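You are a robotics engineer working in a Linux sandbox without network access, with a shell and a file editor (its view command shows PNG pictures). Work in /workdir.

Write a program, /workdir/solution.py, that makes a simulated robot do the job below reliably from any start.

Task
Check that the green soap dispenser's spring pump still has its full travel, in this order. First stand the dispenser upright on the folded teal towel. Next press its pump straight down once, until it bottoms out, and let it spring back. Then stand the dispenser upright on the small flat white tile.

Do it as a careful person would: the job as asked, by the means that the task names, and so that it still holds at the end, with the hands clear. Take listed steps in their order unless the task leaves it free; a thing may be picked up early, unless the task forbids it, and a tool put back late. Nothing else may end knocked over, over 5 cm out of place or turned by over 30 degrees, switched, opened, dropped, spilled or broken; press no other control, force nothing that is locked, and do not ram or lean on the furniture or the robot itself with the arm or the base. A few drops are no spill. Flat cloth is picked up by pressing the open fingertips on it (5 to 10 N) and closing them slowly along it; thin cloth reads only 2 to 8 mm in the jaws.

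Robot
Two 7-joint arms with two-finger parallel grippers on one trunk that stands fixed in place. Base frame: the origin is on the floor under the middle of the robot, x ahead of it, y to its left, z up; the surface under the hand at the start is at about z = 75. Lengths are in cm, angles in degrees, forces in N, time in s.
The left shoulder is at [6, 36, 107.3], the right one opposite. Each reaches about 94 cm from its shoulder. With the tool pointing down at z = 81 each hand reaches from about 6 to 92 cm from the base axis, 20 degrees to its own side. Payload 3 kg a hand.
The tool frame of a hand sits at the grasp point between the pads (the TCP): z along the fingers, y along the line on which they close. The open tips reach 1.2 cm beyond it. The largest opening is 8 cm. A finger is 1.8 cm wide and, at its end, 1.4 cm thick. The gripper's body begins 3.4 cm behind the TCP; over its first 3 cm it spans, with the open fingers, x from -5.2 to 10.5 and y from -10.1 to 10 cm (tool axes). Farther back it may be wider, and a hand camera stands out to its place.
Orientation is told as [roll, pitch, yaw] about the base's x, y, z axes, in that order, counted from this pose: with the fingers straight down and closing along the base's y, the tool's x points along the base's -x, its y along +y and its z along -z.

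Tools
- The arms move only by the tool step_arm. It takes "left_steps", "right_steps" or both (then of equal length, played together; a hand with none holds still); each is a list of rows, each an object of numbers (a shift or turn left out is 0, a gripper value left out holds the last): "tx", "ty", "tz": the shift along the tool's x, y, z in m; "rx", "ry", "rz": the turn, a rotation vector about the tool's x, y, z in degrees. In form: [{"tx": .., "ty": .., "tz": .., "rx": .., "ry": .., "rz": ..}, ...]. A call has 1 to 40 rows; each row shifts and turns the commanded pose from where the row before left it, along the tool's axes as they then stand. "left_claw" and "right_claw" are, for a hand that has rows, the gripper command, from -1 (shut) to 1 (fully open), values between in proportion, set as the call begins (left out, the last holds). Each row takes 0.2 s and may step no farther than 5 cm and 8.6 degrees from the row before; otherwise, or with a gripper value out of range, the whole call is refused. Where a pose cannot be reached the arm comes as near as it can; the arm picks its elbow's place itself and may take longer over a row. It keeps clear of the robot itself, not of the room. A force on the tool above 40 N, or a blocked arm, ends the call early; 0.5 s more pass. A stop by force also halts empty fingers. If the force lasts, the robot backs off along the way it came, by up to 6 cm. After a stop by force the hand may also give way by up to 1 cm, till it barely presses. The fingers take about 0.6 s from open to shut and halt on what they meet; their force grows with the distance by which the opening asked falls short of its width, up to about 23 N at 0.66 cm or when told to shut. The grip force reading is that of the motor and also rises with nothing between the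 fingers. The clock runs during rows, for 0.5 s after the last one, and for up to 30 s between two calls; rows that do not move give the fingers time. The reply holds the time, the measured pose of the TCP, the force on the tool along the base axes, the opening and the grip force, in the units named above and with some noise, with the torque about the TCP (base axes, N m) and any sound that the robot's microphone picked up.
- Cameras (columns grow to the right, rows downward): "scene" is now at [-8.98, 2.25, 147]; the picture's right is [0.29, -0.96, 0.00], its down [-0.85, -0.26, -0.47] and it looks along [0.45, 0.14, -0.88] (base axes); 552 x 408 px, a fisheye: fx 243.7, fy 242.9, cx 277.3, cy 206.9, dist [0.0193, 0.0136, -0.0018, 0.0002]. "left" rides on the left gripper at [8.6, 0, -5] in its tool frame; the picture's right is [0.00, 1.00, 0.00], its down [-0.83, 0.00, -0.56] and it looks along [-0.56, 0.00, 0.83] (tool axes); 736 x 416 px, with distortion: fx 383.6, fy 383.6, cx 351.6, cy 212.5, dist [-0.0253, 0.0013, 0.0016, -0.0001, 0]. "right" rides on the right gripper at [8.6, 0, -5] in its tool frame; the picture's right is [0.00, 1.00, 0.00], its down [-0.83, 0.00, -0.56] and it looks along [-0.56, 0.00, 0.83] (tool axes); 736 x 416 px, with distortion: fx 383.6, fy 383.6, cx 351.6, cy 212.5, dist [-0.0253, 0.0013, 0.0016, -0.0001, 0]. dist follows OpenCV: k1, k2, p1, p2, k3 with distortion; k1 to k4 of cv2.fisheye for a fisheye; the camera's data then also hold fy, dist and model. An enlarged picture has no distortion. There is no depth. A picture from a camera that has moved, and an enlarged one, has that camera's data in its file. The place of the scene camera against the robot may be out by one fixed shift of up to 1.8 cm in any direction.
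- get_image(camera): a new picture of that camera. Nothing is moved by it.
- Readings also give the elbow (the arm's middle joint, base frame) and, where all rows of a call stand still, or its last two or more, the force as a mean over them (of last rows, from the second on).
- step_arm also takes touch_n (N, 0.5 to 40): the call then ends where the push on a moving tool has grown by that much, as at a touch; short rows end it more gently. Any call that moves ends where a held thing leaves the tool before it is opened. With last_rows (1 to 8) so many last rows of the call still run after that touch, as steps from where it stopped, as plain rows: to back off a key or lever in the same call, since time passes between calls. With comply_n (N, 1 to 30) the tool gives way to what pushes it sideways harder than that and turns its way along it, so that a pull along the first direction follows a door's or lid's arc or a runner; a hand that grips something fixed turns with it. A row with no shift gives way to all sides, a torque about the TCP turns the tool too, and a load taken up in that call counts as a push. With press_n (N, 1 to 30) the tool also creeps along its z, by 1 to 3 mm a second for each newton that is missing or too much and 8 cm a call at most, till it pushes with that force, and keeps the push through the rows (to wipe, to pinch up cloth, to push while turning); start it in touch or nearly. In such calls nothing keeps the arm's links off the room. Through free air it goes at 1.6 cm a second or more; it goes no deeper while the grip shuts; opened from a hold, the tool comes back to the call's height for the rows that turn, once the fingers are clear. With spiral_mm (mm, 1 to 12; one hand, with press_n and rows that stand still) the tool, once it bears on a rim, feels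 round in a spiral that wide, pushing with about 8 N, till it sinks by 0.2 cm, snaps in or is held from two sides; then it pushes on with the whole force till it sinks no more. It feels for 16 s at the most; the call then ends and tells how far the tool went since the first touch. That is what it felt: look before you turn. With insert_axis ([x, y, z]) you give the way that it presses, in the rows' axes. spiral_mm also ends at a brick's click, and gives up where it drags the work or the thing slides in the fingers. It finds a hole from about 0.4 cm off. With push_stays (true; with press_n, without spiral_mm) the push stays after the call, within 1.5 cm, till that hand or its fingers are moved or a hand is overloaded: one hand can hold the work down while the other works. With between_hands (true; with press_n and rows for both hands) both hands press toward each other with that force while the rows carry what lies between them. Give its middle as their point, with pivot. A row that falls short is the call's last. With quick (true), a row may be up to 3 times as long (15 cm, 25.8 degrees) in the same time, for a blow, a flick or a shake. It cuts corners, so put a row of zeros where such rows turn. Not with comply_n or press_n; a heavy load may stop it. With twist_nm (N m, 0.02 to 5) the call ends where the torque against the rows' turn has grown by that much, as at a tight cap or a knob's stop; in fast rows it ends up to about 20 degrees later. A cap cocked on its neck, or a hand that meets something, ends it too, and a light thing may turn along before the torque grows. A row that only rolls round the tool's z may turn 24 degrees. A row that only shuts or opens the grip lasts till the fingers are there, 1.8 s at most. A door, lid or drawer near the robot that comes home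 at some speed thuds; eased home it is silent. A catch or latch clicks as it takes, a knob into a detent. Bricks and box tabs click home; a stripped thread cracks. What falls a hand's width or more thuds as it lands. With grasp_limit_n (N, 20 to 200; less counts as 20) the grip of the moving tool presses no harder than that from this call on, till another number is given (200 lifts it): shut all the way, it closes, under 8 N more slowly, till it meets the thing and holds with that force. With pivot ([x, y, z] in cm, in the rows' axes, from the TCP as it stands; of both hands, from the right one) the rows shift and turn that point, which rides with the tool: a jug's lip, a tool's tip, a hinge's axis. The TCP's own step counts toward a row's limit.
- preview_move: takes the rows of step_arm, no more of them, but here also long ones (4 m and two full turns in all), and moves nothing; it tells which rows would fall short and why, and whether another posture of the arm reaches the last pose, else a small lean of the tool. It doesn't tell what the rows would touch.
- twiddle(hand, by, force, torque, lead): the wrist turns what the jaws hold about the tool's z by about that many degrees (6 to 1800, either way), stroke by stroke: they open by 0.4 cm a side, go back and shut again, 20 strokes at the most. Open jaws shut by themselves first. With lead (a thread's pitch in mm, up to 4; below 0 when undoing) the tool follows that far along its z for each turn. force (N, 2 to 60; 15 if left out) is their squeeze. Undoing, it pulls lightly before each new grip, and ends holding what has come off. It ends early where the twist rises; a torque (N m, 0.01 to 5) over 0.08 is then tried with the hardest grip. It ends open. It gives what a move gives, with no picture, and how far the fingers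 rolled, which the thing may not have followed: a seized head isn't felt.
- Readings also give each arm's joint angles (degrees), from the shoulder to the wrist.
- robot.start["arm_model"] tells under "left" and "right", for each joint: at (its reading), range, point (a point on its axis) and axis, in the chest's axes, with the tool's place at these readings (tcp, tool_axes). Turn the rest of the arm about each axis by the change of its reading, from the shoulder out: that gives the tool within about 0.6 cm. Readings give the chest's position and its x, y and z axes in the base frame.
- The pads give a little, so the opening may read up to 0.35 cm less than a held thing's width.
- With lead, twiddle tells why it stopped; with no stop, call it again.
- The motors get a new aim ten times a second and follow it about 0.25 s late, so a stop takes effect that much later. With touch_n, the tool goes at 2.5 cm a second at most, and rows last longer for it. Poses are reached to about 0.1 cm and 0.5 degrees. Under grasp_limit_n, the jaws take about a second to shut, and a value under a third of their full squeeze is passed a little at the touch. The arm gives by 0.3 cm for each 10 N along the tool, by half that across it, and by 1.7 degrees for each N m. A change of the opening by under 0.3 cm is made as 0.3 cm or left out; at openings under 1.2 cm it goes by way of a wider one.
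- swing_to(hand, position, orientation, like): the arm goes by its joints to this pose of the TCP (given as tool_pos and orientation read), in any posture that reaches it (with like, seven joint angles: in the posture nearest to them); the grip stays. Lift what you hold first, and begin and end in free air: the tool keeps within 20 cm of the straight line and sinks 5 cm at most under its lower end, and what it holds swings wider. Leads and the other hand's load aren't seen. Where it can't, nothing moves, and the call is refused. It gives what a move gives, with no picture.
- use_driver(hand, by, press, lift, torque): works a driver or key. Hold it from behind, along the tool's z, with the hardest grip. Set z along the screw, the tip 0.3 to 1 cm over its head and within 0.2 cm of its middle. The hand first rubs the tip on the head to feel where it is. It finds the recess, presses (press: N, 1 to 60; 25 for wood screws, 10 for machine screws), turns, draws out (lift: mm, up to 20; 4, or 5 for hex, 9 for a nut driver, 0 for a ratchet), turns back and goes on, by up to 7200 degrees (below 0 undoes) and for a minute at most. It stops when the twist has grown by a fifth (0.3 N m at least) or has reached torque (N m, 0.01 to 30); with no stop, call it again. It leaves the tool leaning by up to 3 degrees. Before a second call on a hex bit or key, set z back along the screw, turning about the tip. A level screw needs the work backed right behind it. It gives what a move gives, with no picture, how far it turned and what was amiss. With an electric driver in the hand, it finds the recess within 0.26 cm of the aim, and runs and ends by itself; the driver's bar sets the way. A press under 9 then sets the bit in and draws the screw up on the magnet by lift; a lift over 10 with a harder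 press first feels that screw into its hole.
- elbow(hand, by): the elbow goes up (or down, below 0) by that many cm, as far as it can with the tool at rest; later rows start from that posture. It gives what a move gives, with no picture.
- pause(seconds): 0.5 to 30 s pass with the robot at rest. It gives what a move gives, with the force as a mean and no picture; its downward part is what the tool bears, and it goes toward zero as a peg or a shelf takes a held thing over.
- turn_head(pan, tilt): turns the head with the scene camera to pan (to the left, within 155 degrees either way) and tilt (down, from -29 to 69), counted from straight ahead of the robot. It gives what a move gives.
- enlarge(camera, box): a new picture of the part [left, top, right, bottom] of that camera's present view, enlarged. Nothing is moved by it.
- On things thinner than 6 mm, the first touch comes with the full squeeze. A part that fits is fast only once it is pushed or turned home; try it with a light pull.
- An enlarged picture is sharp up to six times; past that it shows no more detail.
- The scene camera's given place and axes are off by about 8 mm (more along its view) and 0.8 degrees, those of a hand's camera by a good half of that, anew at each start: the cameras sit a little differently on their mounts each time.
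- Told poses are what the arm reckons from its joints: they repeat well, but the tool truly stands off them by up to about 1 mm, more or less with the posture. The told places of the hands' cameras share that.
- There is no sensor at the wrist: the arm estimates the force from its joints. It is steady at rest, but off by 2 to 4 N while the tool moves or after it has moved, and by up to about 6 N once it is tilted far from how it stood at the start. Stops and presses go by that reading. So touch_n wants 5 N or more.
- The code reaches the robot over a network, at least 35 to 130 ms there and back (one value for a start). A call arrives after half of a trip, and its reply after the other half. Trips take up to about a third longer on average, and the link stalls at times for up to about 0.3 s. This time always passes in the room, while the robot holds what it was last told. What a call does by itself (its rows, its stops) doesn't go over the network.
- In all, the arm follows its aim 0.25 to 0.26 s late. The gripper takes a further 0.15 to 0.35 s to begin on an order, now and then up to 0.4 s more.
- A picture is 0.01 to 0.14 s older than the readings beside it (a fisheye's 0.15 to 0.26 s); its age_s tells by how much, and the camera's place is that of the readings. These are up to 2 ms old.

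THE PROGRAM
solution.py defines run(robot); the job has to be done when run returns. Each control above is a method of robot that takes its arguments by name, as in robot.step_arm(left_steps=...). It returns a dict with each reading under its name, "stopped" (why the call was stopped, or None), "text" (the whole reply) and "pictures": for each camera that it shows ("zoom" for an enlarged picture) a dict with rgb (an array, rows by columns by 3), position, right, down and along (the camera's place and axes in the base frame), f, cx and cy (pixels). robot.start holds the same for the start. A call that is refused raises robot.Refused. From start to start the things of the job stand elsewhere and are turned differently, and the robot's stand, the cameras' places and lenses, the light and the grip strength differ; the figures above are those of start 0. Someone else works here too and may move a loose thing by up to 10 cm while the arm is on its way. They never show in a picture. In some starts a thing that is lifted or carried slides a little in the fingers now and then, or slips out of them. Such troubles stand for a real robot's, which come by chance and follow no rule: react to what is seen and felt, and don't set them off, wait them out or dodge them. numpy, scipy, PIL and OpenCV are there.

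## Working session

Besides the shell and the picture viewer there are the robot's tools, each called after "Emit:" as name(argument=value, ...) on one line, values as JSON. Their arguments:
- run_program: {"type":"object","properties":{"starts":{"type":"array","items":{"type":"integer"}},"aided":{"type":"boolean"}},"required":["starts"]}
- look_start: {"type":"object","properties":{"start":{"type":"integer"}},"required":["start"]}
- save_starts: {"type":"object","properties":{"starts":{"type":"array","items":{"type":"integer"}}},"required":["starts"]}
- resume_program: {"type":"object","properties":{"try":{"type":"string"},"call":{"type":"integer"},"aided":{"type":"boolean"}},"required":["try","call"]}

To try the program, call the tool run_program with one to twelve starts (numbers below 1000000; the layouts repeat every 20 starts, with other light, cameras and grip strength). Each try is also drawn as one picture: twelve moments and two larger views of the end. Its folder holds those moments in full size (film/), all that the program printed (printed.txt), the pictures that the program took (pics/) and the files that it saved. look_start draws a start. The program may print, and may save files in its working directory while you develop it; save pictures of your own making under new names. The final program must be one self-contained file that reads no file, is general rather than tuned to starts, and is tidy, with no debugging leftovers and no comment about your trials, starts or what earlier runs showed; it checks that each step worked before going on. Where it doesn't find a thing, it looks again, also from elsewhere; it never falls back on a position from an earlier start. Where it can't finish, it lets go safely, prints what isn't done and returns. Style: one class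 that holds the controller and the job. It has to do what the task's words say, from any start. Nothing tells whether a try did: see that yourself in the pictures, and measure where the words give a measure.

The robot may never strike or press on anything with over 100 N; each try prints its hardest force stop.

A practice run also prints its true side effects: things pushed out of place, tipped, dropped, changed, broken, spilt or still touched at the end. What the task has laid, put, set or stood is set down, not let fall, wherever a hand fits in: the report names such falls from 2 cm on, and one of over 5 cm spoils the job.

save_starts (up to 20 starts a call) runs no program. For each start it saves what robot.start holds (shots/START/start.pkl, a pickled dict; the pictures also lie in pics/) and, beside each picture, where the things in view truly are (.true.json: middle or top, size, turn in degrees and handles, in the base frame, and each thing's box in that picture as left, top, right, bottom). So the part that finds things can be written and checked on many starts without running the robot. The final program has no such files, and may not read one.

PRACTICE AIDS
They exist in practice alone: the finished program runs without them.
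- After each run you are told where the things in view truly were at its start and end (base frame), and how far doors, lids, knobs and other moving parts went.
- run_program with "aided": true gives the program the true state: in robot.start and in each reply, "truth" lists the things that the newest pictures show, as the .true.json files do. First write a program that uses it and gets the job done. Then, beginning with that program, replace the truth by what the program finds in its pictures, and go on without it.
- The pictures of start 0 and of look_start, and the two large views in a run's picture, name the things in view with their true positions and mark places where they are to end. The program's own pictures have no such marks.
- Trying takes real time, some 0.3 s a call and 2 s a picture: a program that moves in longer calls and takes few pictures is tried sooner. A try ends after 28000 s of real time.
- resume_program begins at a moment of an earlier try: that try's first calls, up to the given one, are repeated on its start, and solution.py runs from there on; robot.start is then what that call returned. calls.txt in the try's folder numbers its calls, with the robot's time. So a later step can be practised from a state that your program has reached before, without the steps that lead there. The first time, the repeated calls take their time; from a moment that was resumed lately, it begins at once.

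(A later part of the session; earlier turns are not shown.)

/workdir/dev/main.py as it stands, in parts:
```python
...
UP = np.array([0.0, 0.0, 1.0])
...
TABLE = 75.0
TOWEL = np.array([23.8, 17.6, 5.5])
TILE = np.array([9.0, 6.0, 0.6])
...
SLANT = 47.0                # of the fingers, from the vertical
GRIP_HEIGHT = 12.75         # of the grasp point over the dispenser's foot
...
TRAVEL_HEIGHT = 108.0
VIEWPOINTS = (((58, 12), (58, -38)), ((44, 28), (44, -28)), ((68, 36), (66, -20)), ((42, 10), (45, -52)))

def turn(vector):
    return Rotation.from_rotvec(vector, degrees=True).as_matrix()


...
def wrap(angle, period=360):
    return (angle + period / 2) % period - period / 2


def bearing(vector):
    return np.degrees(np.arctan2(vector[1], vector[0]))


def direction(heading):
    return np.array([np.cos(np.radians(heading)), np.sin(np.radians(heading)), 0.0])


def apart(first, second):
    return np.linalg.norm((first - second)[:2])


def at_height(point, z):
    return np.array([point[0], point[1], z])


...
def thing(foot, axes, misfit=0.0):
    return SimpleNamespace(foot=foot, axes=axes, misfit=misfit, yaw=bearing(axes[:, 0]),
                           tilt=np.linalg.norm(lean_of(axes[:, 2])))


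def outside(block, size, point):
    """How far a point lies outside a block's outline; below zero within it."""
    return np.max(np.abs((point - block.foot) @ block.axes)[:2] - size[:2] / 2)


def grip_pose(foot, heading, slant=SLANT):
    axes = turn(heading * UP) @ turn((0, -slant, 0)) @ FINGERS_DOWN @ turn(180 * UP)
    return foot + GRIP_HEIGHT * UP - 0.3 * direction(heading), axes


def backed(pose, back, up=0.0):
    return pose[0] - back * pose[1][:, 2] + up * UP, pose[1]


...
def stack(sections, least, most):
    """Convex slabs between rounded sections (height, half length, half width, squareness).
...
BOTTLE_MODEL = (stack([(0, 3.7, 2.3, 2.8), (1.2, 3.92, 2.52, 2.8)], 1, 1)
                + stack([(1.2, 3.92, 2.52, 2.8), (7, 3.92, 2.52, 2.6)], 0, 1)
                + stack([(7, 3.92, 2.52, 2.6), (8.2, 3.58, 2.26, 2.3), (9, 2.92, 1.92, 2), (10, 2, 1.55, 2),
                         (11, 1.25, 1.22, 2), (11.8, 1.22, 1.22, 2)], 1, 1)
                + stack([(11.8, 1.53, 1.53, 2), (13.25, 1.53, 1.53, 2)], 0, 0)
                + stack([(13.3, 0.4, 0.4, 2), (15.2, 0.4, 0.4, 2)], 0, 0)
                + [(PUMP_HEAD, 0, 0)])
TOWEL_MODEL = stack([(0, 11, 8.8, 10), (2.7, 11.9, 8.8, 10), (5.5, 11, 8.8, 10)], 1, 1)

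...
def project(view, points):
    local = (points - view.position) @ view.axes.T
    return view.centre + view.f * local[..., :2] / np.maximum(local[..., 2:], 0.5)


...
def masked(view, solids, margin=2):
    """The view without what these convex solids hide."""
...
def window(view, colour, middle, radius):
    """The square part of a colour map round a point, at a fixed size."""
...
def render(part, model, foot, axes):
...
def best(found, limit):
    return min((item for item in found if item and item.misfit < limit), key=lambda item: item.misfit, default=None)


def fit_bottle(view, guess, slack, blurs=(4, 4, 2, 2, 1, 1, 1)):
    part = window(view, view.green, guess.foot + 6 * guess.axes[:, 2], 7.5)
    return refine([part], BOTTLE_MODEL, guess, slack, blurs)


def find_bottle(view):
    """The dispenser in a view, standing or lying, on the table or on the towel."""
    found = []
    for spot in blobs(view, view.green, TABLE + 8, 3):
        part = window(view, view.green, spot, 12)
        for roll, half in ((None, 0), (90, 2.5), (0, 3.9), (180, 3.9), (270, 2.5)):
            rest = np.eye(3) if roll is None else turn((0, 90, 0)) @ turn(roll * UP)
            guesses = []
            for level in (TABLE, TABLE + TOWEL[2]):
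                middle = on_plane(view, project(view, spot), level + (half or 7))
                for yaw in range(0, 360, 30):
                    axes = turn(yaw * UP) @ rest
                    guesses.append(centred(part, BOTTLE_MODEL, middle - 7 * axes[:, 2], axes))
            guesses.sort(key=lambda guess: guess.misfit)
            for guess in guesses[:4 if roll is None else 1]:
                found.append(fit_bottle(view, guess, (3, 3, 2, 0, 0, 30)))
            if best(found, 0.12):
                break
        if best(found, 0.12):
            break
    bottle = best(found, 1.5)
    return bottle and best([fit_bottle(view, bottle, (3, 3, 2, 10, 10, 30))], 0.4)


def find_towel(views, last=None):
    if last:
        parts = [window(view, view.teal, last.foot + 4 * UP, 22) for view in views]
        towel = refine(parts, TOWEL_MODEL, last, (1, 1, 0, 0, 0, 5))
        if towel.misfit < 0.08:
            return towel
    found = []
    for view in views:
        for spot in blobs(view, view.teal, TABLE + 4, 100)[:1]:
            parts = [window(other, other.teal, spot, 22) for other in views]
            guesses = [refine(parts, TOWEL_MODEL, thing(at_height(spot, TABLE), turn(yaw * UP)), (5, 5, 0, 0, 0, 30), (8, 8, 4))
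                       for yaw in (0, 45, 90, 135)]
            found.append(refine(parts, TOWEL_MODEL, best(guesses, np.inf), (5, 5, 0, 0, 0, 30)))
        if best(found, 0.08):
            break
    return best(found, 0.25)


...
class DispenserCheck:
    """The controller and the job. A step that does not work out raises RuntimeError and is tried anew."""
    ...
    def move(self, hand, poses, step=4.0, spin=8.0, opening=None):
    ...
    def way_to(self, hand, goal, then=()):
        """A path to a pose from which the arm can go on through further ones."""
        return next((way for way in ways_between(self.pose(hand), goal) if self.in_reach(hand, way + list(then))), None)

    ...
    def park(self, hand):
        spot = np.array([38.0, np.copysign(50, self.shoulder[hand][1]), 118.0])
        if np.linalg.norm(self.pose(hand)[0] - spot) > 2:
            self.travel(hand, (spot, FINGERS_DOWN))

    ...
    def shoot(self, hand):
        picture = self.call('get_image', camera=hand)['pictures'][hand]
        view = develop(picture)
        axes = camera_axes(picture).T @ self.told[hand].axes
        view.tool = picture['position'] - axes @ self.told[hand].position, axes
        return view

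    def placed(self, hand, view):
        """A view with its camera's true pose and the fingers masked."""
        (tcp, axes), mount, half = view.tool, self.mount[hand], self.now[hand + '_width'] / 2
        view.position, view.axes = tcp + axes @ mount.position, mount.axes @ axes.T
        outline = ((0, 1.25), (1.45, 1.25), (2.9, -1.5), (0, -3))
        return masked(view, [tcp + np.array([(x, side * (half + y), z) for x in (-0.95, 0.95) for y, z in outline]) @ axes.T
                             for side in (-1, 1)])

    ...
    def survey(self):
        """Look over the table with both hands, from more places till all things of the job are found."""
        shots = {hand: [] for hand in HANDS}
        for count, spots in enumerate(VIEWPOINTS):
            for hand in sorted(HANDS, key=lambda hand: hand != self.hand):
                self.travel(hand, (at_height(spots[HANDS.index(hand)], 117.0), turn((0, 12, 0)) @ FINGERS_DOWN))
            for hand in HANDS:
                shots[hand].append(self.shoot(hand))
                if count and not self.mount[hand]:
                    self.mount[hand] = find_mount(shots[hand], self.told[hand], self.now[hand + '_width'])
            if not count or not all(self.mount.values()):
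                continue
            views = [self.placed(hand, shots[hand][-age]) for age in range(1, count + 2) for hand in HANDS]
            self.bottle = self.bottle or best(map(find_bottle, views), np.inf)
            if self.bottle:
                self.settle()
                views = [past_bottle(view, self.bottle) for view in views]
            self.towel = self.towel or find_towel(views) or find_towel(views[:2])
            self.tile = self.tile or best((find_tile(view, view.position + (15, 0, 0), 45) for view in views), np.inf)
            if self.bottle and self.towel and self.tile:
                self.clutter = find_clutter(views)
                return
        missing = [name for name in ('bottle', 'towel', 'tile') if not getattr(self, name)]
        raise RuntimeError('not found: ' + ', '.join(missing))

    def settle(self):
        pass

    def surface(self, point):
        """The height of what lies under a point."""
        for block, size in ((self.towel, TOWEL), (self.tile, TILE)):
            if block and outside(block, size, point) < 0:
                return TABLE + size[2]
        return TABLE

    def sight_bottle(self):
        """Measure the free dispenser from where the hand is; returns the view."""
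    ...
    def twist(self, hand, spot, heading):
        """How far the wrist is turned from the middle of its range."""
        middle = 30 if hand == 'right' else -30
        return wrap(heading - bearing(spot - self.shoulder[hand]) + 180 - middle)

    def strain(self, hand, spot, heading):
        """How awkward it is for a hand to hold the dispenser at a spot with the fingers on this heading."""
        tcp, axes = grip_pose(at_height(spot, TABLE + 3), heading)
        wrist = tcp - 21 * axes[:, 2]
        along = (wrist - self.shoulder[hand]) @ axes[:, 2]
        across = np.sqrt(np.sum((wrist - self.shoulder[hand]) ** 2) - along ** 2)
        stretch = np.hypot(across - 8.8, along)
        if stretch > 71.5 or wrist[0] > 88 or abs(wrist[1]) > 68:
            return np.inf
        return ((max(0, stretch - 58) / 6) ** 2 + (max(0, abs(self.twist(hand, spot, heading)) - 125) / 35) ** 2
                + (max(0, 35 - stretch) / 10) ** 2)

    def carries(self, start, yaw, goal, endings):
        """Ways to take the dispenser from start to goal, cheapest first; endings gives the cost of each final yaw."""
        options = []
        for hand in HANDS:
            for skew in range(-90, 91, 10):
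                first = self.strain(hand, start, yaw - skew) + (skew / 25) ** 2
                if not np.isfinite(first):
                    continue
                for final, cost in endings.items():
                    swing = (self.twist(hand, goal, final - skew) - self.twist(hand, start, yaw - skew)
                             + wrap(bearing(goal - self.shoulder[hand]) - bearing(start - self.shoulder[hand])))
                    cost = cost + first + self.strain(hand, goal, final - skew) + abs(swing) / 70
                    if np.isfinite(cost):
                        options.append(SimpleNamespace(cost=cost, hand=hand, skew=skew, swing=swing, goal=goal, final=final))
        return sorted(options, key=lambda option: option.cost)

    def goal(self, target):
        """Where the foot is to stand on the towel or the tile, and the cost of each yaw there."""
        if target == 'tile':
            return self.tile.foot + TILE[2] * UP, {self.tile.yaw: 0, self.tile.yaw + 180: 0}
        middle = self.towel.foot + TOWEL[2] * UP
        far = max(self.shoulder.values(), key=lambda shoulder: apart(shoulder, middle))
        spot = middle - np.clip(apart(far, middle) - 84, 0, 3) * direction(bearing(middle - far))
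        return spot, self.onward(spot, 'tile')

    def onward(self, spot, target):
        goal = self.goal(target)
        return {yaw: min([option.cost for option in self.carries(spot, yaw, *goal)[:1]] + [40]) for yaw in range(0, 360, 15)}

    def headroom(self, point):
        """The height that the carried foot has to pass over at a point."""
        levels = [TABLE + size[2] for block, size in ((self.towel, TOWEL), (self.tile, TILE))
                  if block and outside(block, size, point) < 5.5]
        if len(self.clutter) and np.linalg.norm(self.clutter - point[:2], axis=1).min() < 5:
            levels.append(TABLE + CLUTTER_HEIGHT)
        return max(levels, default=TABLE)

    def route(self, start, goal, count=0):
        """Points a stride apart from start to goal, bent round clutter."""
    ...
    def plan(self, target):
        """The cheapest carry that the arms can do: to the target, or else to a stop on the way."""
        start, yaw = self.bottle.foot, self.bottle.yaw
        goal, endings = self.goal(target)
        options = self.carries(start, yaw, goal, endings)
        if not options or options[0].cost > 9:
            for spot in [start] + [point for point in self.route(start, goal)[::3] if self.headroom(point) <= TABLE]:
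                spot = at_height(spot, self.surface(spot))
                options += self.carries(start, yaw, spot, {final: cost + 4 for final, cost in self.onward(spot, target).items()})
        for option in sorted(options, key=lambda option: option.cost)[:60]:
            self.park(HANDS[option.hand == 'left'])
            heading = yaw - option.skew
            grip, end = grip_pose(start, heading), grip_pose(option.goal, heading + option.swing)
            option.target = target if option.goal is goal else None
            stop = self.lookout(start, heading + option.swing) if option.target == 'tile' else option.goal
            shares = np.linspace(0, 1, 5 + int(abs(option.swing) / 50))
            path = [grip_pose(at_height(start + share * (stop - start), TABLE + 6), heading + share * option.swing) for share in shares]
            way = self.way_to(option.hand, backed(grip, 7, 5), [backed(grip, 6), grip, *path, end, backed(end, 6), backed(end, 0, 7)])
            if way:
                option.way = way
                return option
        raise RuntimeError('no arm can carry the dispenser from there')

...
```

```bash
            before, after = (turn((start.yaw + swing * n / (len(points) - 1)) * UP) for n in (k - 1, k))
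            foot = self.carried().foot
            if abs(foot[2] - level) > 1:
                self.bring(at_height(points[k - 1], level), before)
            self.bring(at_height(points[k], level), after)
            if k % 4 == 1:
                moved = self.sight_towel(self.sight_held())
                if moved:
                    raise RuntimeError('the towel has moved')

    def holding_at(self, foot, axes):
        tool = axes @ self.held.axes.T
        return foot - tool @ self.held.foot, tool

    def bring(self, foot, axes):
        self.move(self.hand, [self.holding_at(foot, axes)], step=1.6, spin=7.5)
        self.check_grip()

    def set_down(self, foot, axes):
        """Lower the dispenser till it touches, and let go."""
        self.bring(foot + CLEARANCE * UP, axes)
        self.sight_held()
        self.bring(foot + 0.7 * UP, axes)
        rows = rows_along(self.pose(self.hand), [self.holding_at(foot - 0.8 * UP, axes)], 0.15, 2)
        if not self.play(self.hand, rows, touch_n=5):
            raise RuntimeError('the dispenser has not touched down')
        self.check_grip()
        self.bottle = thing(foot, axes)
        self.let_go()

    def let_go(self):
        self.rest(self.hand, 2, COLLAR_WIDTH + 0.8)
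        self.rest(self.hand, 2, 8)
        self.held = None
        self.move(self.hand, [backed(self.pose(self.hand), 6), backed(self.pose(self.hand), 7, 5)], step=2)

    def make_safe(self):
        """After a setback, put down what the hand still holds and draw the hand clear."""
        hand = self.hand
        if self.held:
            self.rest(hand, 2)
            self.bottle = self.carried()
            if self.now[hand + '_grip_force'] > 5:
                by_collar = abs(self.now[hand + '_width'] - COLLAR_WIDTH) < 0.25
                gap = self.bottle.foot[2] - self.surface(self.bottle.foot) - (-0.8 if by_collar else 3.0)
                if gap > 0:
                    self.play(hand, rows_along(self.pose(hand), [backed(self.pose(hand), 0, -gap)], 0.2, 8), touch_n=5)
            self.bottle = thing(at_height(self.bottle.foot, self.surface(self.bottle.foot)), turn(self.bottle.yaw * UP))
            self.let_go()
            return
        pose = self.pose(hand)
        if pose[0][2] < TRAVEL_HEIGHT - 2:
            self.play(hand, rows_along(pose, [backed(pose, 4), backed(pose, 4, 5)], 2, 8), 8)

    def deliver(self, target):
        """One carry; tells whether the dispenser now stands as it should on the target."""
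        option = self.reach_for(target)
        self.grasp(option.skew)
        goal, final = option.goal, option.final
        if option.target == 'tile':
            self.carry(self.lookout(self.bottle.foot, final - option.skew), option.swing)
            view, last = self.sight_held(), self.tile
            self.tile = find_tile(view, last.foot, 18) or best([fit_tile(view, last)], 0.3)
            if not self.tile:
                raise RuntimeError('the tile is not where it was')
            goal, final = self.goal('tile')[0], final + wrap(self.tile.yaw - final, 180)
            self.carry(goal, wrap(final - self.carried().yaw))
        else:
            self.carry(goal, option.swing)
        if self.sight_towel(self.sight_held()):
            raise RuntimeError('the towel has moved')
        self.set_down(goal, turn(final * UP))
        self.sight_bottle()
        if self.bottle.tilt > 0.1 or option.target != target:
            return False
        return self.stands_on_tile() if target == 'tile' else self.stands_on_towel()

    def stands_on_towel(self):
        return bool(self.towel) and outside(self.towel, TOWEL, self.bottle.foot) < -4.5

    def stands_on_tile(self):
        """Look from the side at dispenser and tile together."""
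        tcp, axes = self.pose(self.hand)
        way = self.way_to(self.hand, (at_height(tcp, TRAVEL_HEIGHT) - 9 * direction(bearing(axes[:, 2])), axes))
        if way:
            self.move(self.hand, way)
        view = past_bottle(self.sight_bottle(), self.bottle)
        tile = fit_tile(view, self.tile)
        if tile:
            self.tile = best([tile], 0.5) or find_tile(view, tile.foot, 18)
        if not self.tile:
            raise RuntimeError('the tile is not where it was')
        corners = self.bottle.foot + BOTTLE_MODEL[0][0][:32] @ self.bottle.axes.T
        return self.bottle.tilt < 0.1 and max(outside(self.tile, TILE, corner) for corner in corners) < -0.1

    def press_pump(self):
        """Press the pump to its stop with the shut fingertips and let it rise; returns the travel."""
        hand = self.hand
        axes = self.pose(hand)[1]
        edge = np.array([-0.8, 0, 1.13])
        touch = self.bottle.foot + PUMP_TOP * UP - axes @ edge
        self.move(hand, [(touch + 3 * UP, axes)], opening=0)
        self.move(hand, [(touch + 0.5 * UP, axes)], step=1)
        self.rest(hand, 3)
        free = self.now[hand + '_contact_force'][2]
        depths, bottomed = [-0.5], False
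        for push in [1.4] + [0.12] * 14:
            tcp = self.pose(hand)[0]
            rows = rows_along((tcp, axes), [(at_height(touch, tcp[2] - push), axes)], 0.3, 8) + [{'tz': 0.0}] * 2
            stopped = self.play(hand, rows)
            depths.append(touch[2] - self.pose(hand)[0][2])
            force = self.now[hand + '_contact_force'][2] - free
            bottomed = force > 4 and depths[-1] - depths[-2] < 0.3 * push
            if bottomed or stopped or force > 34 or depths[-1] > PUMP_TRAVEL + 0.5:
                break
        for rise in (1.2, 0.3, 0.3, 0.3, 0.6):
            self.play(hand, rows_along(self.pose(hand), [(at_height(touch, self.pose(hand)[0][2] + rise), axes)], 0.3, 8) + [{'tz': 0.0}] * 2)
        self.move(hand, [(touch + 3 * UP, axes)])
        self.move(hand, [backed(grip_pose(self.bottle.foot, bearing(axes[:, 2])), 7, 5)], opening=8)
        self.sight_bottle()
        return max(depths)

    def stand_on(self, target):
        trouble = 'it does not stay in place'
        for _ in range(14):
            try:
                if not (self.bottle and self.towel and self.tile):
                    self.survey()
                if self.bottle.tilt > 20:
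                    raise RuntimeError('toppled')
                elif self.deliver(target):
                    return
            except (RuntimeError, self.robot.Refused) as error:
                trouble = error
                print(f'On the way to the {target}: {error}.')
                self.make_safe()
        raise RuntimeError(trouble)

    def run(self):
        steps = [('stand the dispenser on the towel', lambda: self.stand_on('towel')),
                 ('press the pump', self.press_pump),
                 ('stand the dispenser on the tile', lambda: self.stand_on('tile'))]
        try:
            while steps:
                steps[0][1]()
                steps.pop(0)
            self.park(self.hand)
        except (RuntimeError, self.robot.Refused) as error:
            print(f'Not done: {"; ".join(name for name, _ in steps)} ({error}).')


def run(robot):
    DispenserCheck(robot).run()
E
cat > dev/hook.py <<'E'


import pickle as _pk, time as _tm, traceback as _tb
np.set_printoptions(precision=2, suppress=True, linewidth=200)
class Dev(DispenserCheck):
    def __init__(s, robot):
        s.T = {}; s.f = open('log.txt', 'w'); s.P = []; s.tag = ''
        for t in robot.start.get('truth', []) or []: s.T[t['name']] = t
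        super().__init__(robot)
    def log(s, *a): print('%6.1f' % s.now['t'], *a, file=s.f, flush=True)
    def call(s, c, **a):
        r = super().call(c, **a)
        for t in r.get('truth', []) or []: s.T[t['name']] = t
        if r.get('stopped'): s.log('  STOP', r['stopped'], r.get(s.hand + '_contact_force'))
        if c == 'swing_to': s.log('  SWING')
        if c == 'get_image':
            h = a['camera']; p = r['pictures'][h]
            s.P.append(dict(tag=s.tag, hand=h, pic={**p, 'rgb': cv2.imencode('.png', p['rgb'])[1]}, w=s.now[h + '_width'], truth=dict(s.T), held=s.held, t=s.now['t'], bottle=s.bottle, tile=s.tile, towel=s.towel))
        if s.tag == 'press_pump' and c == 'step_arm': s.log('  p', s.now[s.hand + '_tool_pos'], s.now[s.hand + '_contact_force'], s.T.get('soap dispenser pump', {}).get('now'))
        return r
    def err(s, b=None):
        o = ''
        for k, x, n, per, dz in (('B', b or s.bottle, 'soap dispenser', 360, 6.85), ('W', s.towel, 'folded hand towel', 180, 2.7), ('T', s.tile, 'swatch tile', 180, .3)):
            t = s.T.get(n)
            if x is None: o += ' %s None' % k
            elif t: o += ' %s%s y%.1f m%.2f' % (k, x.foot + dz * x.axes[:, 2] - t['centre'], wrap(x.yaw - t['yaw'] - 180, per), x.misfit) + (' t%.1f/%s' % (x.tilt, t['tilt']) if k == 'B' else '')
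            else: o += ' %s%s y%.0f m%.2f' % (k, x.foot, x.yaw, x.misfit)
        return o
def _wrap(name):
    base = getattr(DispenserCheck, name, None)
    if base is None: return
    def f(s, *a, **k):
        old, s.tag = s.tag, name; t0 = _tm.process_time()
        try: r = base(s, *a, **k)
        except Exception as e:
            s.log(name, 'RAISED', repr(e), 'w', s.now[s.hand + '_width'], s.now[s.hand + '_grip_force']); raise
        finally: s.tag = old
        if name == 'plan': s.log(name, r.hand, 'skew', r.skew, 'swing %.0f cost %.1f' % (r.swing, r.cost), r.target, r.goal, 'cpu %.1f' % (_tm.process_time() - t0))
        elif name == 'sight_held': s.log(name, s.err(s.carried()), s.now[s.hand + '_width'], s.now[s.hand + '_grip_force'])
        elif name in ('survey', 'sight_bottle', 'stands_on_tile'): s.log(name, s.err(), 'cpu %.1f' % (_tm.process_time() - t0), r if name[:2] == 'st' else '')
        else: s.log(name, r, s.now[s.hand + '_width'], s.now[s.hand + '_grip_force'], np.array(s.now[s.hand + '_joint angles']).round().astype(int), 'elb', s.now[s.hand + '_elbow'][2])
        return r
    setattr(Dev, name, f)
for _n in 'survey plan sight_bottle sight_held grasp set_down make_safe stands_on_tile press_pump deliver stand_up'.split(): _wrap(_n)
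def run(robot):
    d = Dev(robot)
    try: d.run()
    except Exception: d.log(_tb.format_exc()); print('CRASH')
    b, t = d.T.get('soap dispenser'), d.T.get('swatch tile')
    if b: d.log('END', np.subtract(b['centre'], t['centre']), 'yaw', wrap(b['yaw'] - t['yaw'], 180), 'tilt', b['tilt'])
    _pk.dump(dict(P=d.P, told=d.told, mount=d.mount, clutter=d.clutter), open('data.pkl', 'wb'))
E
cat > dev/ev2.py <<'E'
import sys,pickle,time,glob; sys.path.insert(0,'dev')
from main import *
from base import ori2R
np.set_printoptions(precision=2,suppress=True,linewidth=200)
class FR:
    Refused=KeyError
for f in sorted(glob.glob('runs/010_*/data.pkl')):
    L=pickle.load(open(f,'rb')); tr=L[-1]['truth']
    r=FR(); r.start=pickle.load(open(f'shots/{int(f[14:17])%20}/start.pkl','rb')); j=DispenserCheck(r)
    it={'left':iter([L[0],L[2]]),'right':iter([L[1],L[3]])}
    r.get_image=lambda camera: {'pictures':{camera:next(it[camera])['pic']}}
    j.travel=lambda *a:None; t0=time.time()
    try: j.survey()
    except Exception as e: print('fail',repr(e),j.mount)
    o=f[14:17]
    for x,n,per in ((j.bottle,'soap dispenser',360),(j.towel,'folded hand towel',180),(j.tile,'swatch tile',180)):
        o+=' | None' if not x else ' | %s %.0f t%.1f m%.2f'%(x.foot-[*tr[n]['centre'][:2],75],wrap(x.yaw-tr[n]['yaw']-180,per),x.tilt,x.misfit)
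    t1=time.time()
    if j.clutter is not None:
        j.bottle.yaw=tr['soap dispenser']['yaw']+180
        g=j.goal('towel'); op=j.carries(j.bottle.foot,j.bottle.yaw,*g)[0]
        o+=' n%d %s sk%d sw%.0f c%.1f'%(len(j.clutter),op.hand,op.skew,op.swing,op.cost)
    print(o,'%.1f %.1f'%(t1-t0,time.time()-t1))
E
python3 dev/ev2.py
```

```text
100 | [-0.01 -0.01 -0.09] 0 t0.3 m0.00 | [-0.52 -0.11  0.  ] -1 t0.0 m0.12 | [-0.36 -0.16  0.  ] -1 t0.0 m0.03 n60 left sk0 sw-42 c1.2 4.2 0.2
101 | [ 0.17 -0.31  0.3 ] -0 t0.5 m0.00 | [ 0.32 -0.07  0.  ] 1 t0.0 m0.12 | [-0.21 -0.14  0.  ] 0 t0.0 m0.04 n65 left sk10 sw50 c4.5 5.4 0.1
102 | [ 0.02 -0.09 -0.27] 177 t1.0 m0.00 | [0.26 0.19 0.  ] 2 t0.0 m0.12 | [-0.01 -0.03  0.  ] -0 t0.0 m0.04 n53 left sk-20 sw30 c2.7 4.3 0.1
103 | [ 0.19 -0.44  0.01] -178 t0.3 m0.00 | [ 0.58 -0.59  0.  ] -2 t0.0 m0.13 | [-0.27 -0.09  0.  ] -0 t0.0 m0.02 n88 left sk-30 sw-236 c11.1 5.0 0.1
104 | [-0.38 -0.09 -0.17] -2 t0.7 m0.00 | [-0.49 -0.45  0.  ] -1 t0.0 m0.14 | [-0.1  -0.19  0.  ] -1 t0.0 m0.04 n56 right sk-20 sw35 c3.5 4.4 0.2
105 | [-0.64 -0.31  0.  ] 178 t0.7 m0.00 | [-0.57  0.13  0.  ] 1 t0.0 m0.13 | [-0.2  -0.17  0.  ] -0 t0.0 m0.02 n55 left sk-20 sw9 c2.9 5.1 0.1
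106 | [-0.05  0.02 -0.32] -178 t0.2 m0.00 | [-0.43 -0.34  0.  ] -1 t0.0 m0.13 | [-0.24  0.28  0.  ] -0 t0.0 m0.04 n61 left sk-40 sw-250 c10.0 4.5 0.1
107 | [ 0.25  0.81 -0.57] -179 t1.2 m0.00 | [-0.3   0.19  0.  ] -1 t0.0 m0.13 | [-0.23  0.12  0.  ] -0 t0.0 m0.04 n38 left sk10 sw-40 c2.0 5.4 0.1
108 | [0.18 0.07 0.05] -3 t0.2 m0.00 | [-0.9  -0.37  0.  ] 2 t0.0 m0.12 | [-0.6  -0.01  0.  ] 0 t0.0 m0.02 n76 right sk10 sw13 c2.3 5.8 0.1
109 | [-0.12 -0.22  0.04] 1 t0.3 m0.00 | [0.5  0.08 0.  ] 1 t0.0 m0.14 | [ 0.   -0.06  0.  ] 0 t0.0 m0.05 n85 right sk0 sw-2 c2.0 5.7 0.1
```

```bash
cd /workdir; python3 - <<'E'
import re
s=open('dev/main.py').read()
s=s.replace('''def find_towel(views, last=None):''','''def nozzle_checked(views, bottle):
    """The dispenser, turned by half a turn if the views show more edges where its nozzle would then be."""
    nozzle = np.array([(x, y, z) for x in (2.3, 3, 3.7) for y in (-0.6, 0.6) for z in (15.5, 16.4)])
    vote = 0
    for view in views:
        edges = cv2.GaussianBlur(np.minimum(np.hypot(*np.gradient(view.light)), 0.03), (0, 0), 2)
        pixels = project(view, bottle.foot + np.array([nozzle, nozzle * (-1, -1, 1)]) @ bottle.axes.T).T[::-1]
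        if ndimage.map_coordinates(view.clear, pixels, order=0).all():
            vote += ndimage.map_coordinates(edges, pixels, order=1).mean(0) @ (1, -1)
    return bottle if vote >= 0 else thing(bottle.foot, bottle.axes @ turn(180 * UP), bottle.misfit)


def find_towel(views, last=None):''')
s=s.replace('''                self.settle()
''','''                self.bottle = nozzle_checked(views, self.bottle)
''').replace('''    def settle(self):
        pass

''','')
open('dev/main.py','w').write(s)
E
python3 dev/ev2.py | cut -c1-50
cat > dev/viz.py <<'E'
import sys,pickle,glob; sys.path.insert(0,'dev')
import main; from main import *
from PIL import Image
np.set_printoptions(precision=2,suppress=True,linewidth=200)
def overlay(v,model,b,rad=7.5,colour=None,size=256):
    mid=b.foot+(6 if colour is None else 4)*b.axes[:,2]
    p=window(v,v.green if colour is None else colour,mid,rad); lo,hi=render(p,model,b.foot,b.axes)
    rgb=np.dstack([window(v,np.ascontiguousarray(v.rgb[...,k]),mid,rad).seen for k in range(3)])
    a=cv2.resize(np.clip(np.abs(rgb)**0.7*200,0,255).astype(np.uint8),(size,size),interpolation=cv2.INTER_CUBIC)
    c=cv2.resize((np.dstack([(lo+hi)/2,p.seen,1-p.clear]).clip(0,1)*255).astype(np.uint8),(size,size))
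    return np.hstack([a,c])
def sheet(ims,cols,out='/tmp/m.png'):
    ims=ims+[ims[0]*0]*(-len(ims)%cols)
    Image.fromarray(np.vstack([np.hstack(ims[i:i+cols]) for i in range(0,len(ims),cols)])).save(out)
def load(run):
    D=pickle.load(open(glob.glob(f'runs/{run}/data.pkl')[0],'rb'))
    for e in D['P']: e['pic']['rgb']=cv2.imdecode(e['pic']['rgb'],1)
    return D
def view(D,e):
    j=DispenserCheck.__new__(DispenserCheck); j.told=D['told']; j.mount=D['mount']; j.now={e['hand']+'_width':e['w']}
    j.call=lambda *a,**k:{'pictures':{e['hand']:e['pic']}}
    return j.placed(e['hand'],j.shoot(e['hand']))
E
cat > /tmp/a.py <<'E'
import sys; sys.path.insert(0,'dev')
from viz import *
class FR: Refused=KeyError
ims=[]
for s in (100,103,107):
    L=pickle.load(open(f'runs/010_start{s}/data.pkl','rb')); r=FR(); r.start=pickle.load(open(f'shots/{s%20}/start.pkl','rb')); j=DispenserCheck(r)
    it={'left':iter([L[0],L[2],L[0]]),'right':iter([L[1],L[3],L[1],L[3]])}
    r.get_image=lambda camera: {'pictures':{camera:next(it[camera])['pic']}}
    j.travel=lambda *a:None; j.survey()
    for h in ('left','right','right'):
        v=j.placed(h,j.shoot(h)); ims.append(overlay(v,TOWEL_MODEL,j.towel,20,v.teal))
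sheet(ims,3)
E
python3 /tmp/a.py
```

```text
100 | [-0.01 -0.01 -0.09] -180 t0.3 m0.00 | [-0.52
101 | [ 0.17 -0.31  0.3 ] -0 t0.5 m0.00 | [ 0.32 -
102 | [ 0.02 -0.09 -0.27] -3 t1.0 m0.00 | [0.26 0.
103 | [ 0.19 -0.44  0.01] 2 t0.3 m0.00 | [ 0.58 -0
104 | [-0.38 -0.09 -0.17] 178 t0.7 m0.00 | [-0.54 
105 | [-0.64 -0.31  0.  ] -2 t0.7 m0.00 | [-0.57  
106 | [-0.05  0.02 -0.32] 2 t0.2 m0.00 | [-0.43 -0
107 | [ 0.25  0.81 -0.57] 1 t1.2 m0.00 | [-0.3   0
108 | [0.18 0.07 0.05] 177 t0.2 m0.00 | [-0.9  -0.
109 | [-0.12 -0.22  0.04] 1 t0.3 m0.00 | [0.5  0.0
```

View /tmp/m.png

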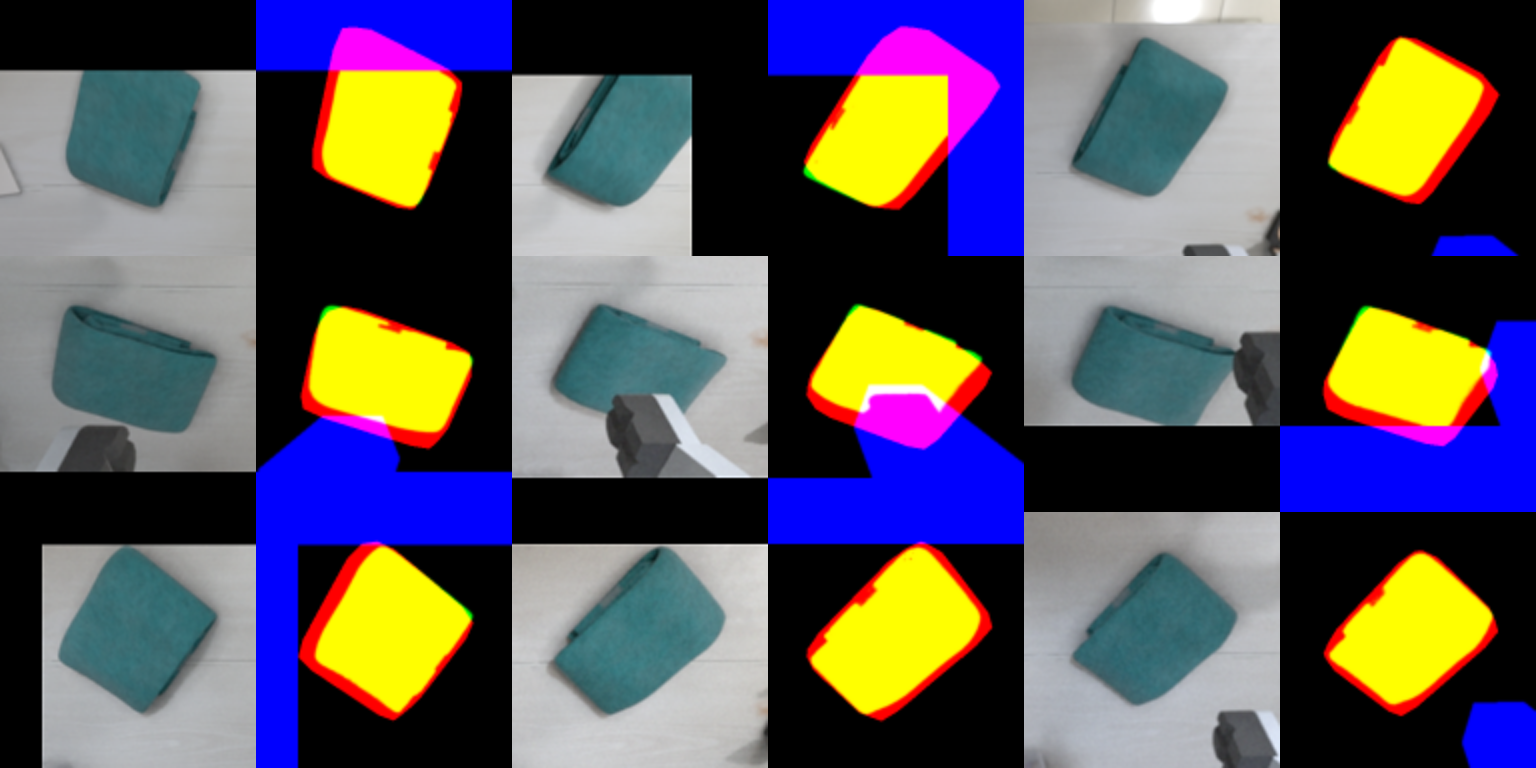

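```bash
cd /workdir; python3 - <<'E'
s=open('dev/main.py').read()
s=s.replace("TOWEL_MODEL = stack([(0, 11, 8.8, 10), (2.7, 11.9, 8.8, 10), (5.5, 11, 8.8, 10)], 1, 1)","TOWEL_MODEL = stack([(0, 11, 8.4, 10), (2.2, 11.5, 8.2, 10), (4.8, 10.2, 7.2, 10)], 1, 1)")
a=s.index("def nozzle_checked"); b=s.index("def find_towel")
s=s[:a]+'''def nozzle_checked(views, bottle):
    """The dispenser, turned by half a turn if the views show more of a nozzle on its other side."""
    nozzle = np.array([(x, y, z) for x in (2.3, 3, 3.7) for y in (-0.6, 0.6) for z in (15.5, 16.4)])
    ends = bottle.foot + np.array([nozzle, nozzle * (-1, -1, 1)]) @ bottle.axes.T
    vote = 0
    for view in views:
        past = masked(view, [bottle.foot + points @ bottle.axes.T for points, _, _ in BOTTLE_MODEL[:-1]], 5)
        edges = cv2.GaussianBlur(np.minimum(np.hypot(*np.gradient(view.light)), 0.03), (0, 0), 2)
        signs = (edges - 0.013) * past.clear - 0.02 * view.green
        vote += ndimage.map_coordinates(signs, project(view, ends).T[::-1], order=1).mean(0) @ (1, -1)
    return bottle if vote >= 0 else thing(bottle.foot, bottle.axes @ turn(180 * UP), bottle.misfit)


'''+s[b:]
open('dev/main.py','w').write(s)
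E
sed 's/    return bottle if vote >= 0/    print(round(vote,3),end=" ")\n&/' dev/main.py > /tmp/main.py; sed "s|sys.path.insert(0,'dev')|sys.path[:0]=['/tmp','dev']|" dev/ev2.py > /tmp/ev2.py; python3 /tmp/ev2.py | cut -c1-90
```

```text
0.005 100 | [-0.01 -0.01 -0.09] 0 t0.3 m0.00 | [-0.28 -0.37  0.  ] -1 t0.0 m0.02 | [-0.36 
0.012 101 | [ 0.17 -0.31  0.3 ] -0 t0.5 m0.00 | [ 0.28 -0.35  0.  ] -1 t0.0 m0.02 | [-0.21
0.007 102 | [ 0.02 -0.09 -0.27] 177 t1.0 m0.00 | [0.41 0.35 0.  ] -0 t0.0 m0.02 | [-0.01 -
0.001 103 | [ 0.19 -0.44  0.01] -178 t0.3 m0.00 | [ 0.15 -0.86  0.  ] -0 t0.0 m0.04 | [-0.
0.008 104 | [-0.38 -0.09 -0.17] -2 t0.7 m0.00 | [-0.08 -0.25  0.  ] -0 t0.0 m0.02 | [-0.1 
-0.026 105 | [-0.64 -0.31  0.  ] -2 t0.7 m0.00 | [-0.69 -0.21  0.  ] 0 t0.0 m0.02 | [-0.2 
-0.009 106 | [-0.05  0.02 -0.32] 2 t0.2 m0.00 | [-0.5  -0.02  0.  ] 0 t0.0 m0.02 | [-0.24 
-0.01 107 | [ 0.25  0.81 -0.57] 1 t1.2 m0.00 | [-0.36  0.44  0.  ] -0 t0.0 m0.03 | [-0.23 
-0.0 108 | [0.18 0.07 0.05] 177 t0.2 m0.00 | [-0.6   0.15  0.  ] -1 t0.0 m0.03 | [-0.6  -0
0.035 109 | [-0.12 -0.22  0.04] 1 t0.3 m0.00 | [0.5  0.24 0.  ] -1 t0.0 m0.03 | [ 0.   -0.
```

```bash
cd /workdir; python3 - <<'E'
s=open('dev/main.py').read()
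a=s.index("def nozzle_checked"); b=s.index("def find_towel")
s=s[:a]+s[b:]
s=s.replace('''                self.bottle = nozzle_checked(views, self.bottle)
''','')
s=s.replace('''    bottle = best(found, 1.5)
    return bottle and best([fit_bottle(view, bottle, (3, 3, 2, 10, 10, 30))], 0.4)''','''    bottle = best(found, 1.5)
    return bottle and best((fit_bottle(view, thing(bottle.foot, bottle.axes @ turn(flip * UP)), (3, 3, 2, 10, 10, 30))
                            for flip in (0, 180)), 0.4)''')
a=s.index("    def strain(self"); b=s.index("    def headroom(self")
s=s[:a]+'''    def strain(self, hand, spot, heading):
        """How awkward it is for a hand to hold the dispenser at a spot with the fingers on these headings."""
        fingers = direction(heading) * np.sin(np.radians(SLANT)) - UP * np.cos(np.radians(SLANT))
        wrist = at_height(spot, TABLE + 3 + GRIP_HEIGHT) - 21 * fingers
        arm = wrist - self.shoulder[hand]
        stretch = np.hypot(np.linalg.norm(np.cross(arm, fingers), axis=-1) - 8.8, np.sum(arm * fingers, axis=-1))
        cost = ((np.maximum(0, stretch - 58) / 6) ** 2 + (np.maximum(0, 35 - stretch) / 10) ** 2
                + (np.maximum(0, np.abs(self.twist(hand, spot, heading)) - 125) / 35) ** 2)
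        return np.where((stretch < 71.5) & (wrist[..., 0] < 88) & (np.abs(wrist[..., 1]) < 68), cost, np.inf)

    def carry_cost(self, hand, start, yaw, goal, final, skew):
        """The cost of carries that hold the nozzle skew to the fingers, and how far they swing the hand round."""
        swing = (self.twist(hand, goal, final - skew) - self.twist(hand, start, yaw - skew)
                 + wrap(bearing(goal - self.shoulder[hand]) - bearing(start - self.shoulder[hand])))
        strain = sum((1 if share in (0, 1) else 0.1) * self.strain(hand, start + share * (goal - start), yaw - skew + share * swing)
                     for share in np.linspace(0, 1, 6))
        return strain + (skew / 25) ** 2 + np.abs(swing) / 70, swing

    def carries(self, goal, finals, later):
        """All ways to take the dispenser to a goal with one of the final yaws, each of which costs so much later."""
        options = []
        for hand in HANDS:
            costs, swings = self.carry_cost(hand, self.bottle.foot, self.bottle.yaw, goal, finals, SKEWS[:, None])
            options += [SimpleNamespace(cost=costs[i, j] + later[j], hand=hand, skew=SKEWS[i], swing=swings[i, j], goal=goal,
                                        final=finals[j]) for i, j in np.argwhere(np.isfinite(costs))]
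        return options

    def goal(self, target):
        """Where the foot is to stand on the towel or the tile, the yaws that it may have there, and their later cost."""
        if target == 'tile':
            return self.tile.foot + TILE[2] * UP, self.tile.yaw + np.array([0, 180]), np.zeros(2)
        middle = self.towel.foot + TOWEL[2] * UP
        far = max(self.shoulder.values(), key=lambda shoulder: apart(shoulder, middle))
        return self.stopover(middle - np.clip(apart(far, middle) - 84, 0, 3) * direction(bearing(middle - far)), 'tile', 0)

    def stopover(self, spot, target, extra):
        """A spot as a goal from which the dispenser has to go on to a target."""
        goal, finals, later = self.goal(target)
        costs = [self.carry_cost(hand, spot, YAWS[:, None, None], goal, finals, SKEWS[:, None])[0] + later for hand in HANDS]
        return spot, YAWS, np.minimum(np.min(costs, axis=(0, 2, 3)), 40) + extra

'''+s[b:]
s=s.replace('''        goal, endings = self.goal(target)
        options = self.carries(start, yaw, goal, endings)
        if not options or options[0].cost > 9:
            for spot in [start] + [point for point in self.route(start, goal)[::3] if self.headroom(point) <= TABLE]:
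                spot = at_height(spot, self.surface(spot))
                options += self.carries(start, yaw, spot, {final: cost + 4 for final, cost in self.onward(spot, target).items()})
''','''        goal, finals, later = self.goal(target)
        options = self.carries(goal, finals, later)
        for spot in self.route(start, goal)[::2]:
            if self.headroom(spot) == TABLE or outside(self.towel, TOWEL, spot) < -5 and target == 'tile':
                options += self.carries(*self.stopover(at_height(spot, self.surface(spot)), target, 4))
''')
s=s.replace('''    return np.array([np.cos(np.radians(heading)), np.sin(np.radians(heading)), 0.0])''','''    return np.stack([np.cos(np.radians(heading)), np.sin(np.radians(heading)), np.zeros_like(heading)], axis=-1)''')
s=s.replace('''VIEWPOINTS =''','''SKEWS = np.arange(-90, 91, 10)
YAWS = np.arange(0, 360, 15)
VIEWPOINTS =''')
s=s.replace('''    def surface(self, point):''','''    def inspect(self):
        """Look straight down on the dispenser; only from there does its nozzle show for certain."""
        spot = self.bottle.foot + 6 * self.bottle.axes[:, 2]
        options = [(cost + apart(spot, self.shoulder[hand]) / 10 + abs(self.twist(hand, spot, heading)) / 90, hand, heading)
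                   for hand in HANDS for cost, heading in zip(self.strain(hand, spot, YAWS), YAWS) if np.isfinite(cost)]
        for _, hand, heading in sorted(options)[:12]:
            self.park(HANDS[hand == 'left'])
            way = self.way_to(hand, backed(grip_pose(at_height(spot, self.bottle.foot[2]), heading), 7, 7))
            if way:
                self.hand, self.bottle = hand, None
                self.move(hand, way, opening=8)
                self.sight_bottle()
                return
        raise RuntimeError('the dispenser is out of reach')

    def surface(self, point):''')
s=s.replace('''                    self.survey()
''','''                    self.survey()
                    self.inspect()
''')
open('dev/main.py','w').write(s)
E
cat > dev/ev3.py <<'E'
import sys,pickle,time,glob,json; sys.path.insert(0,'dev')
from main import *
np.set_printoptions(precision=0,suppress=True,linewidth=200)
class FR: Refused=KeyError
for s in range(20):
    T={}
    for f in glob.glob(f'shots/{s}/pics/*.true.json'):
        for t in json.load(open(f))['things']: T[t['name']]=t
    r=FR(); r.start=pickle.load(open(f'shots/{s}/start.pkl','rb')); j=DispenserCheck(r)
    j.bottle,j.towel,j.tile=[thing(at_height(T[n]['centre'],75.),turn((T[n]['yaw']+180)*UP)) for n in ('soap dispenser','folded hand towel','swatch tile')]
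    j.clutter=np.zeros((0,2)); j.park=lambda h:None; j.way_to=lambda *a:[1]; o=str(s); t0=time.time()
    for tg in ('towel','tile'):
        for k in range(4):
            p=j.plan(tg); o+=' | %s %s sk%d tw%.0f sw%.0f c%.1f'%(p.target or p.goal[:2],p.hand[0],p.skew,j.twist(p.hand,j.bottle.foot,j.bottle.yaw-p.skew),p.swing,p.cost)
            j.bottle=thing(p.goal,turn(p.final*UP))
            if p.target: break
    print(o,'%.1f'%(time.time()-t0))
E
python3 dev/ev3.py
```

```text
0 | towel l sk0 tw-93 sw-42 c1.2 | tile r sk10 tw122 sw-7 c0.6 0.2
1 | towel l sk10 tw107 sw50 c4.6 | tile r sk-10 tw80 sw7 c0.5 0.4
2 | towel l sk-20 tw56 sw30 c2.6 | tile l sk-10 tw111 sw-18 c0.9 0.2
3 | towel l sk-20 tw88 sw64 c17.3 | tile r sk-40 tw80 sw48 c5.8 0.1
4 | towel r sk-20 tw-162 sw35 c3.6 | tile r sk0 tw-120 sw83 c1.2 0.1
5 | towel l sk-20 tw-164 sw9 c3.0 | tile r sk10 tw79 sw-20 c0.8 0.1
6 | towel l sk-40 tw121 sw35 c12.0 | tile r sk-20 tw35 sw-78 c3.1 0.1
7 | towel l sk10 tw145 sw-40 c2.2 | tile r sk-10 tw32 sw-37 c0.7 0.2
8 | towel r sk10 tw-149 sw28 c2.3 | tile r sk0 tw-97 sw76 c1.1 0.1
9 | towel r sk0 tw91 sw-2 c2.0 | tile r sk0 tw108 sw-137 c2.0 0.1
10 | towel l sk20 tw-45 sw-108 c8.0 | tile r sk0 tw127 sw-85 c2.8 0.1
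11 | towel l sk10 tw-77 sw-62 c2.2 | tile l sk10 tw-125 sw-3 c0.7 0.1
12 | towel r sk50 tw-134 sw-17 c8.3 | tile r sk10 tw-100 sw-32 c0.9 0.0
13 | [ 67. -11.] l sk-10 tw-151 sw2 c5.1 | towel r sk0 tw113 sw-0 c0.3 | tile r sk10 tw118 sw-1 c0.3 0.2
14 | towel l sk20 tw-14 sw-141 c7.1 | tile r sk10 tw133 sw-9 c2.3 0.2
15 | towel r sk0 tw-62 sw195 c5.7 | tile r sk20 tw115 sw14 c1.7 0.1
16 | towel l sk-10 tw-147 sw23 c2.9 | tile r sk-10 tw125 sw-34 c2.0 0.1
17 | towel r sk0 tw134 sw-57 c0.9 | tile r sk0 tw97 sw0 c0.0 0.1
18 | towel l sk-20 tw-163 sw-6 c5.3 | tile r sk-10 tw107 sw-100 c1.6 0.2
19 | towel l sk0 tw-119 sw-12 c2.0 | tile r sk0 tw135 sw-109 c1.8 0.1
```

```bash
cd /workdir; cat dev/main.py dev/hook.py > solution.py
```

```text
(no output)
```

Emit:
run_program(starts=[1,4], aided=true)

```text
start 1: the program ran to its end; ended at 144 s after 122 calls; force stops 0; side effects: none; picture: runs/011_start1/film.png
truly, at the start (base frame, cm): soap dispenser middle [47.3, 23.5, 81.8], turned 70.0 degrees; folded hand towel middle [74.9, -10.4, 77.7], turned 107.0 degrees; soap dispenser pump middle [47.0, 22.6, 90.8], slid to -0.0 (shut 0.0, open 1.3); swatch tile middle [51.6, -11.8, 75.3], turned -53.0 degrees; powder compact lid middle [68.0, 21.2, 79.9], turned to 110.0 degrees (shut 0.0, open 125.0); powder compact middle [62.4, 22.0, 75.6], turned -98.0 degrees
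truly, at the end (base frame, cm): soap dispenser middle [51.6, -12.0, 82.5], turned 129.0 degrees; folded hand towel middle [74.9, -10.4, 77.7], turned 107.0 degrees; soap dispenser pump middle [52.2, -12.8, 91.4], slid to -0.0 (shut 0.0, open 1.3); swatch tile middle [51.6, -11.8, 75.3], turned -53.0 degrees
truly, parts that move: soap dispenser pump slides from 0 (shut) to 13 (open) mm: -0 at the start, -0 to 13 on the way, -0 at the end; powder compact lid turns from 0 (shut) to 125 (open) degrees: 110 at the start, 110 to 110 on the way, 110 at the end; top left desk drawer slides from 0 (shut) to 380 (open) mm: 0 at the start, 0 to 0 on the way, 0 at the end; mirror light button slides from 0 (shut) to 2 (open) mm: -0 at the start, -0 to -0 on the way, -0 at the end; locking flap turns from 0 (shut) to 100 (open) degrees: -0 at the start, -0 to -0 on the way, -0 at the end

start 4: the program ran to its end; ended at 135 s after 119 calls; force stops 0; side effects: none; picture: runs/011_start4/film.png
truly, at the start (base frame, cm): soap dispenser middle [47.0, 0.7, 81.8], turned -110.0 degrees; folded hand towel middle [65.1, -20.6, 77.7], turned 108.0 degrees; soap dispenser pump middle [47.3, 1.6, 90.8], slid to -0.0 (shut 0.0, open 1.3); swatch tile middle [45.1, -55.0, 75.3], turned 8.0 degrees
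truly, at the end (base frame, cm): soap dispenser middle [45.1, -55.1, 82.5], turned 7.0 degrees; folded hand towel middle [65.1, -20.6, 77.7], turned 108.0 degrees; soap dispenser pump middle [44.1, -55.2, 91.4], slid to -0.0 (shut 0.0, open 1.3); swatch tile middle [45.1, -55.0, 75.3], turned 8.0 degrees
truly, parts that move: soap dispenser pump slides from 0 (shut) to 13 (open) mm: -0 at the start, -0 to 13 on the way, -0 at the end; powder compact lid turns from 0 (shut) to 125 (open) degrees: 110 at the start, 110 to 110 on the way, 110 at the end; carry handle turns from 0 (shut) to 90 (open) degrees: 41.6 at the start, 41.6 to 41.6 on the way, 41.6 at the end; puff case lid turns from 0 (shut) to 184 (open) degrees: 184 at the start, 184 to 184 on the way, 184 at the end
```

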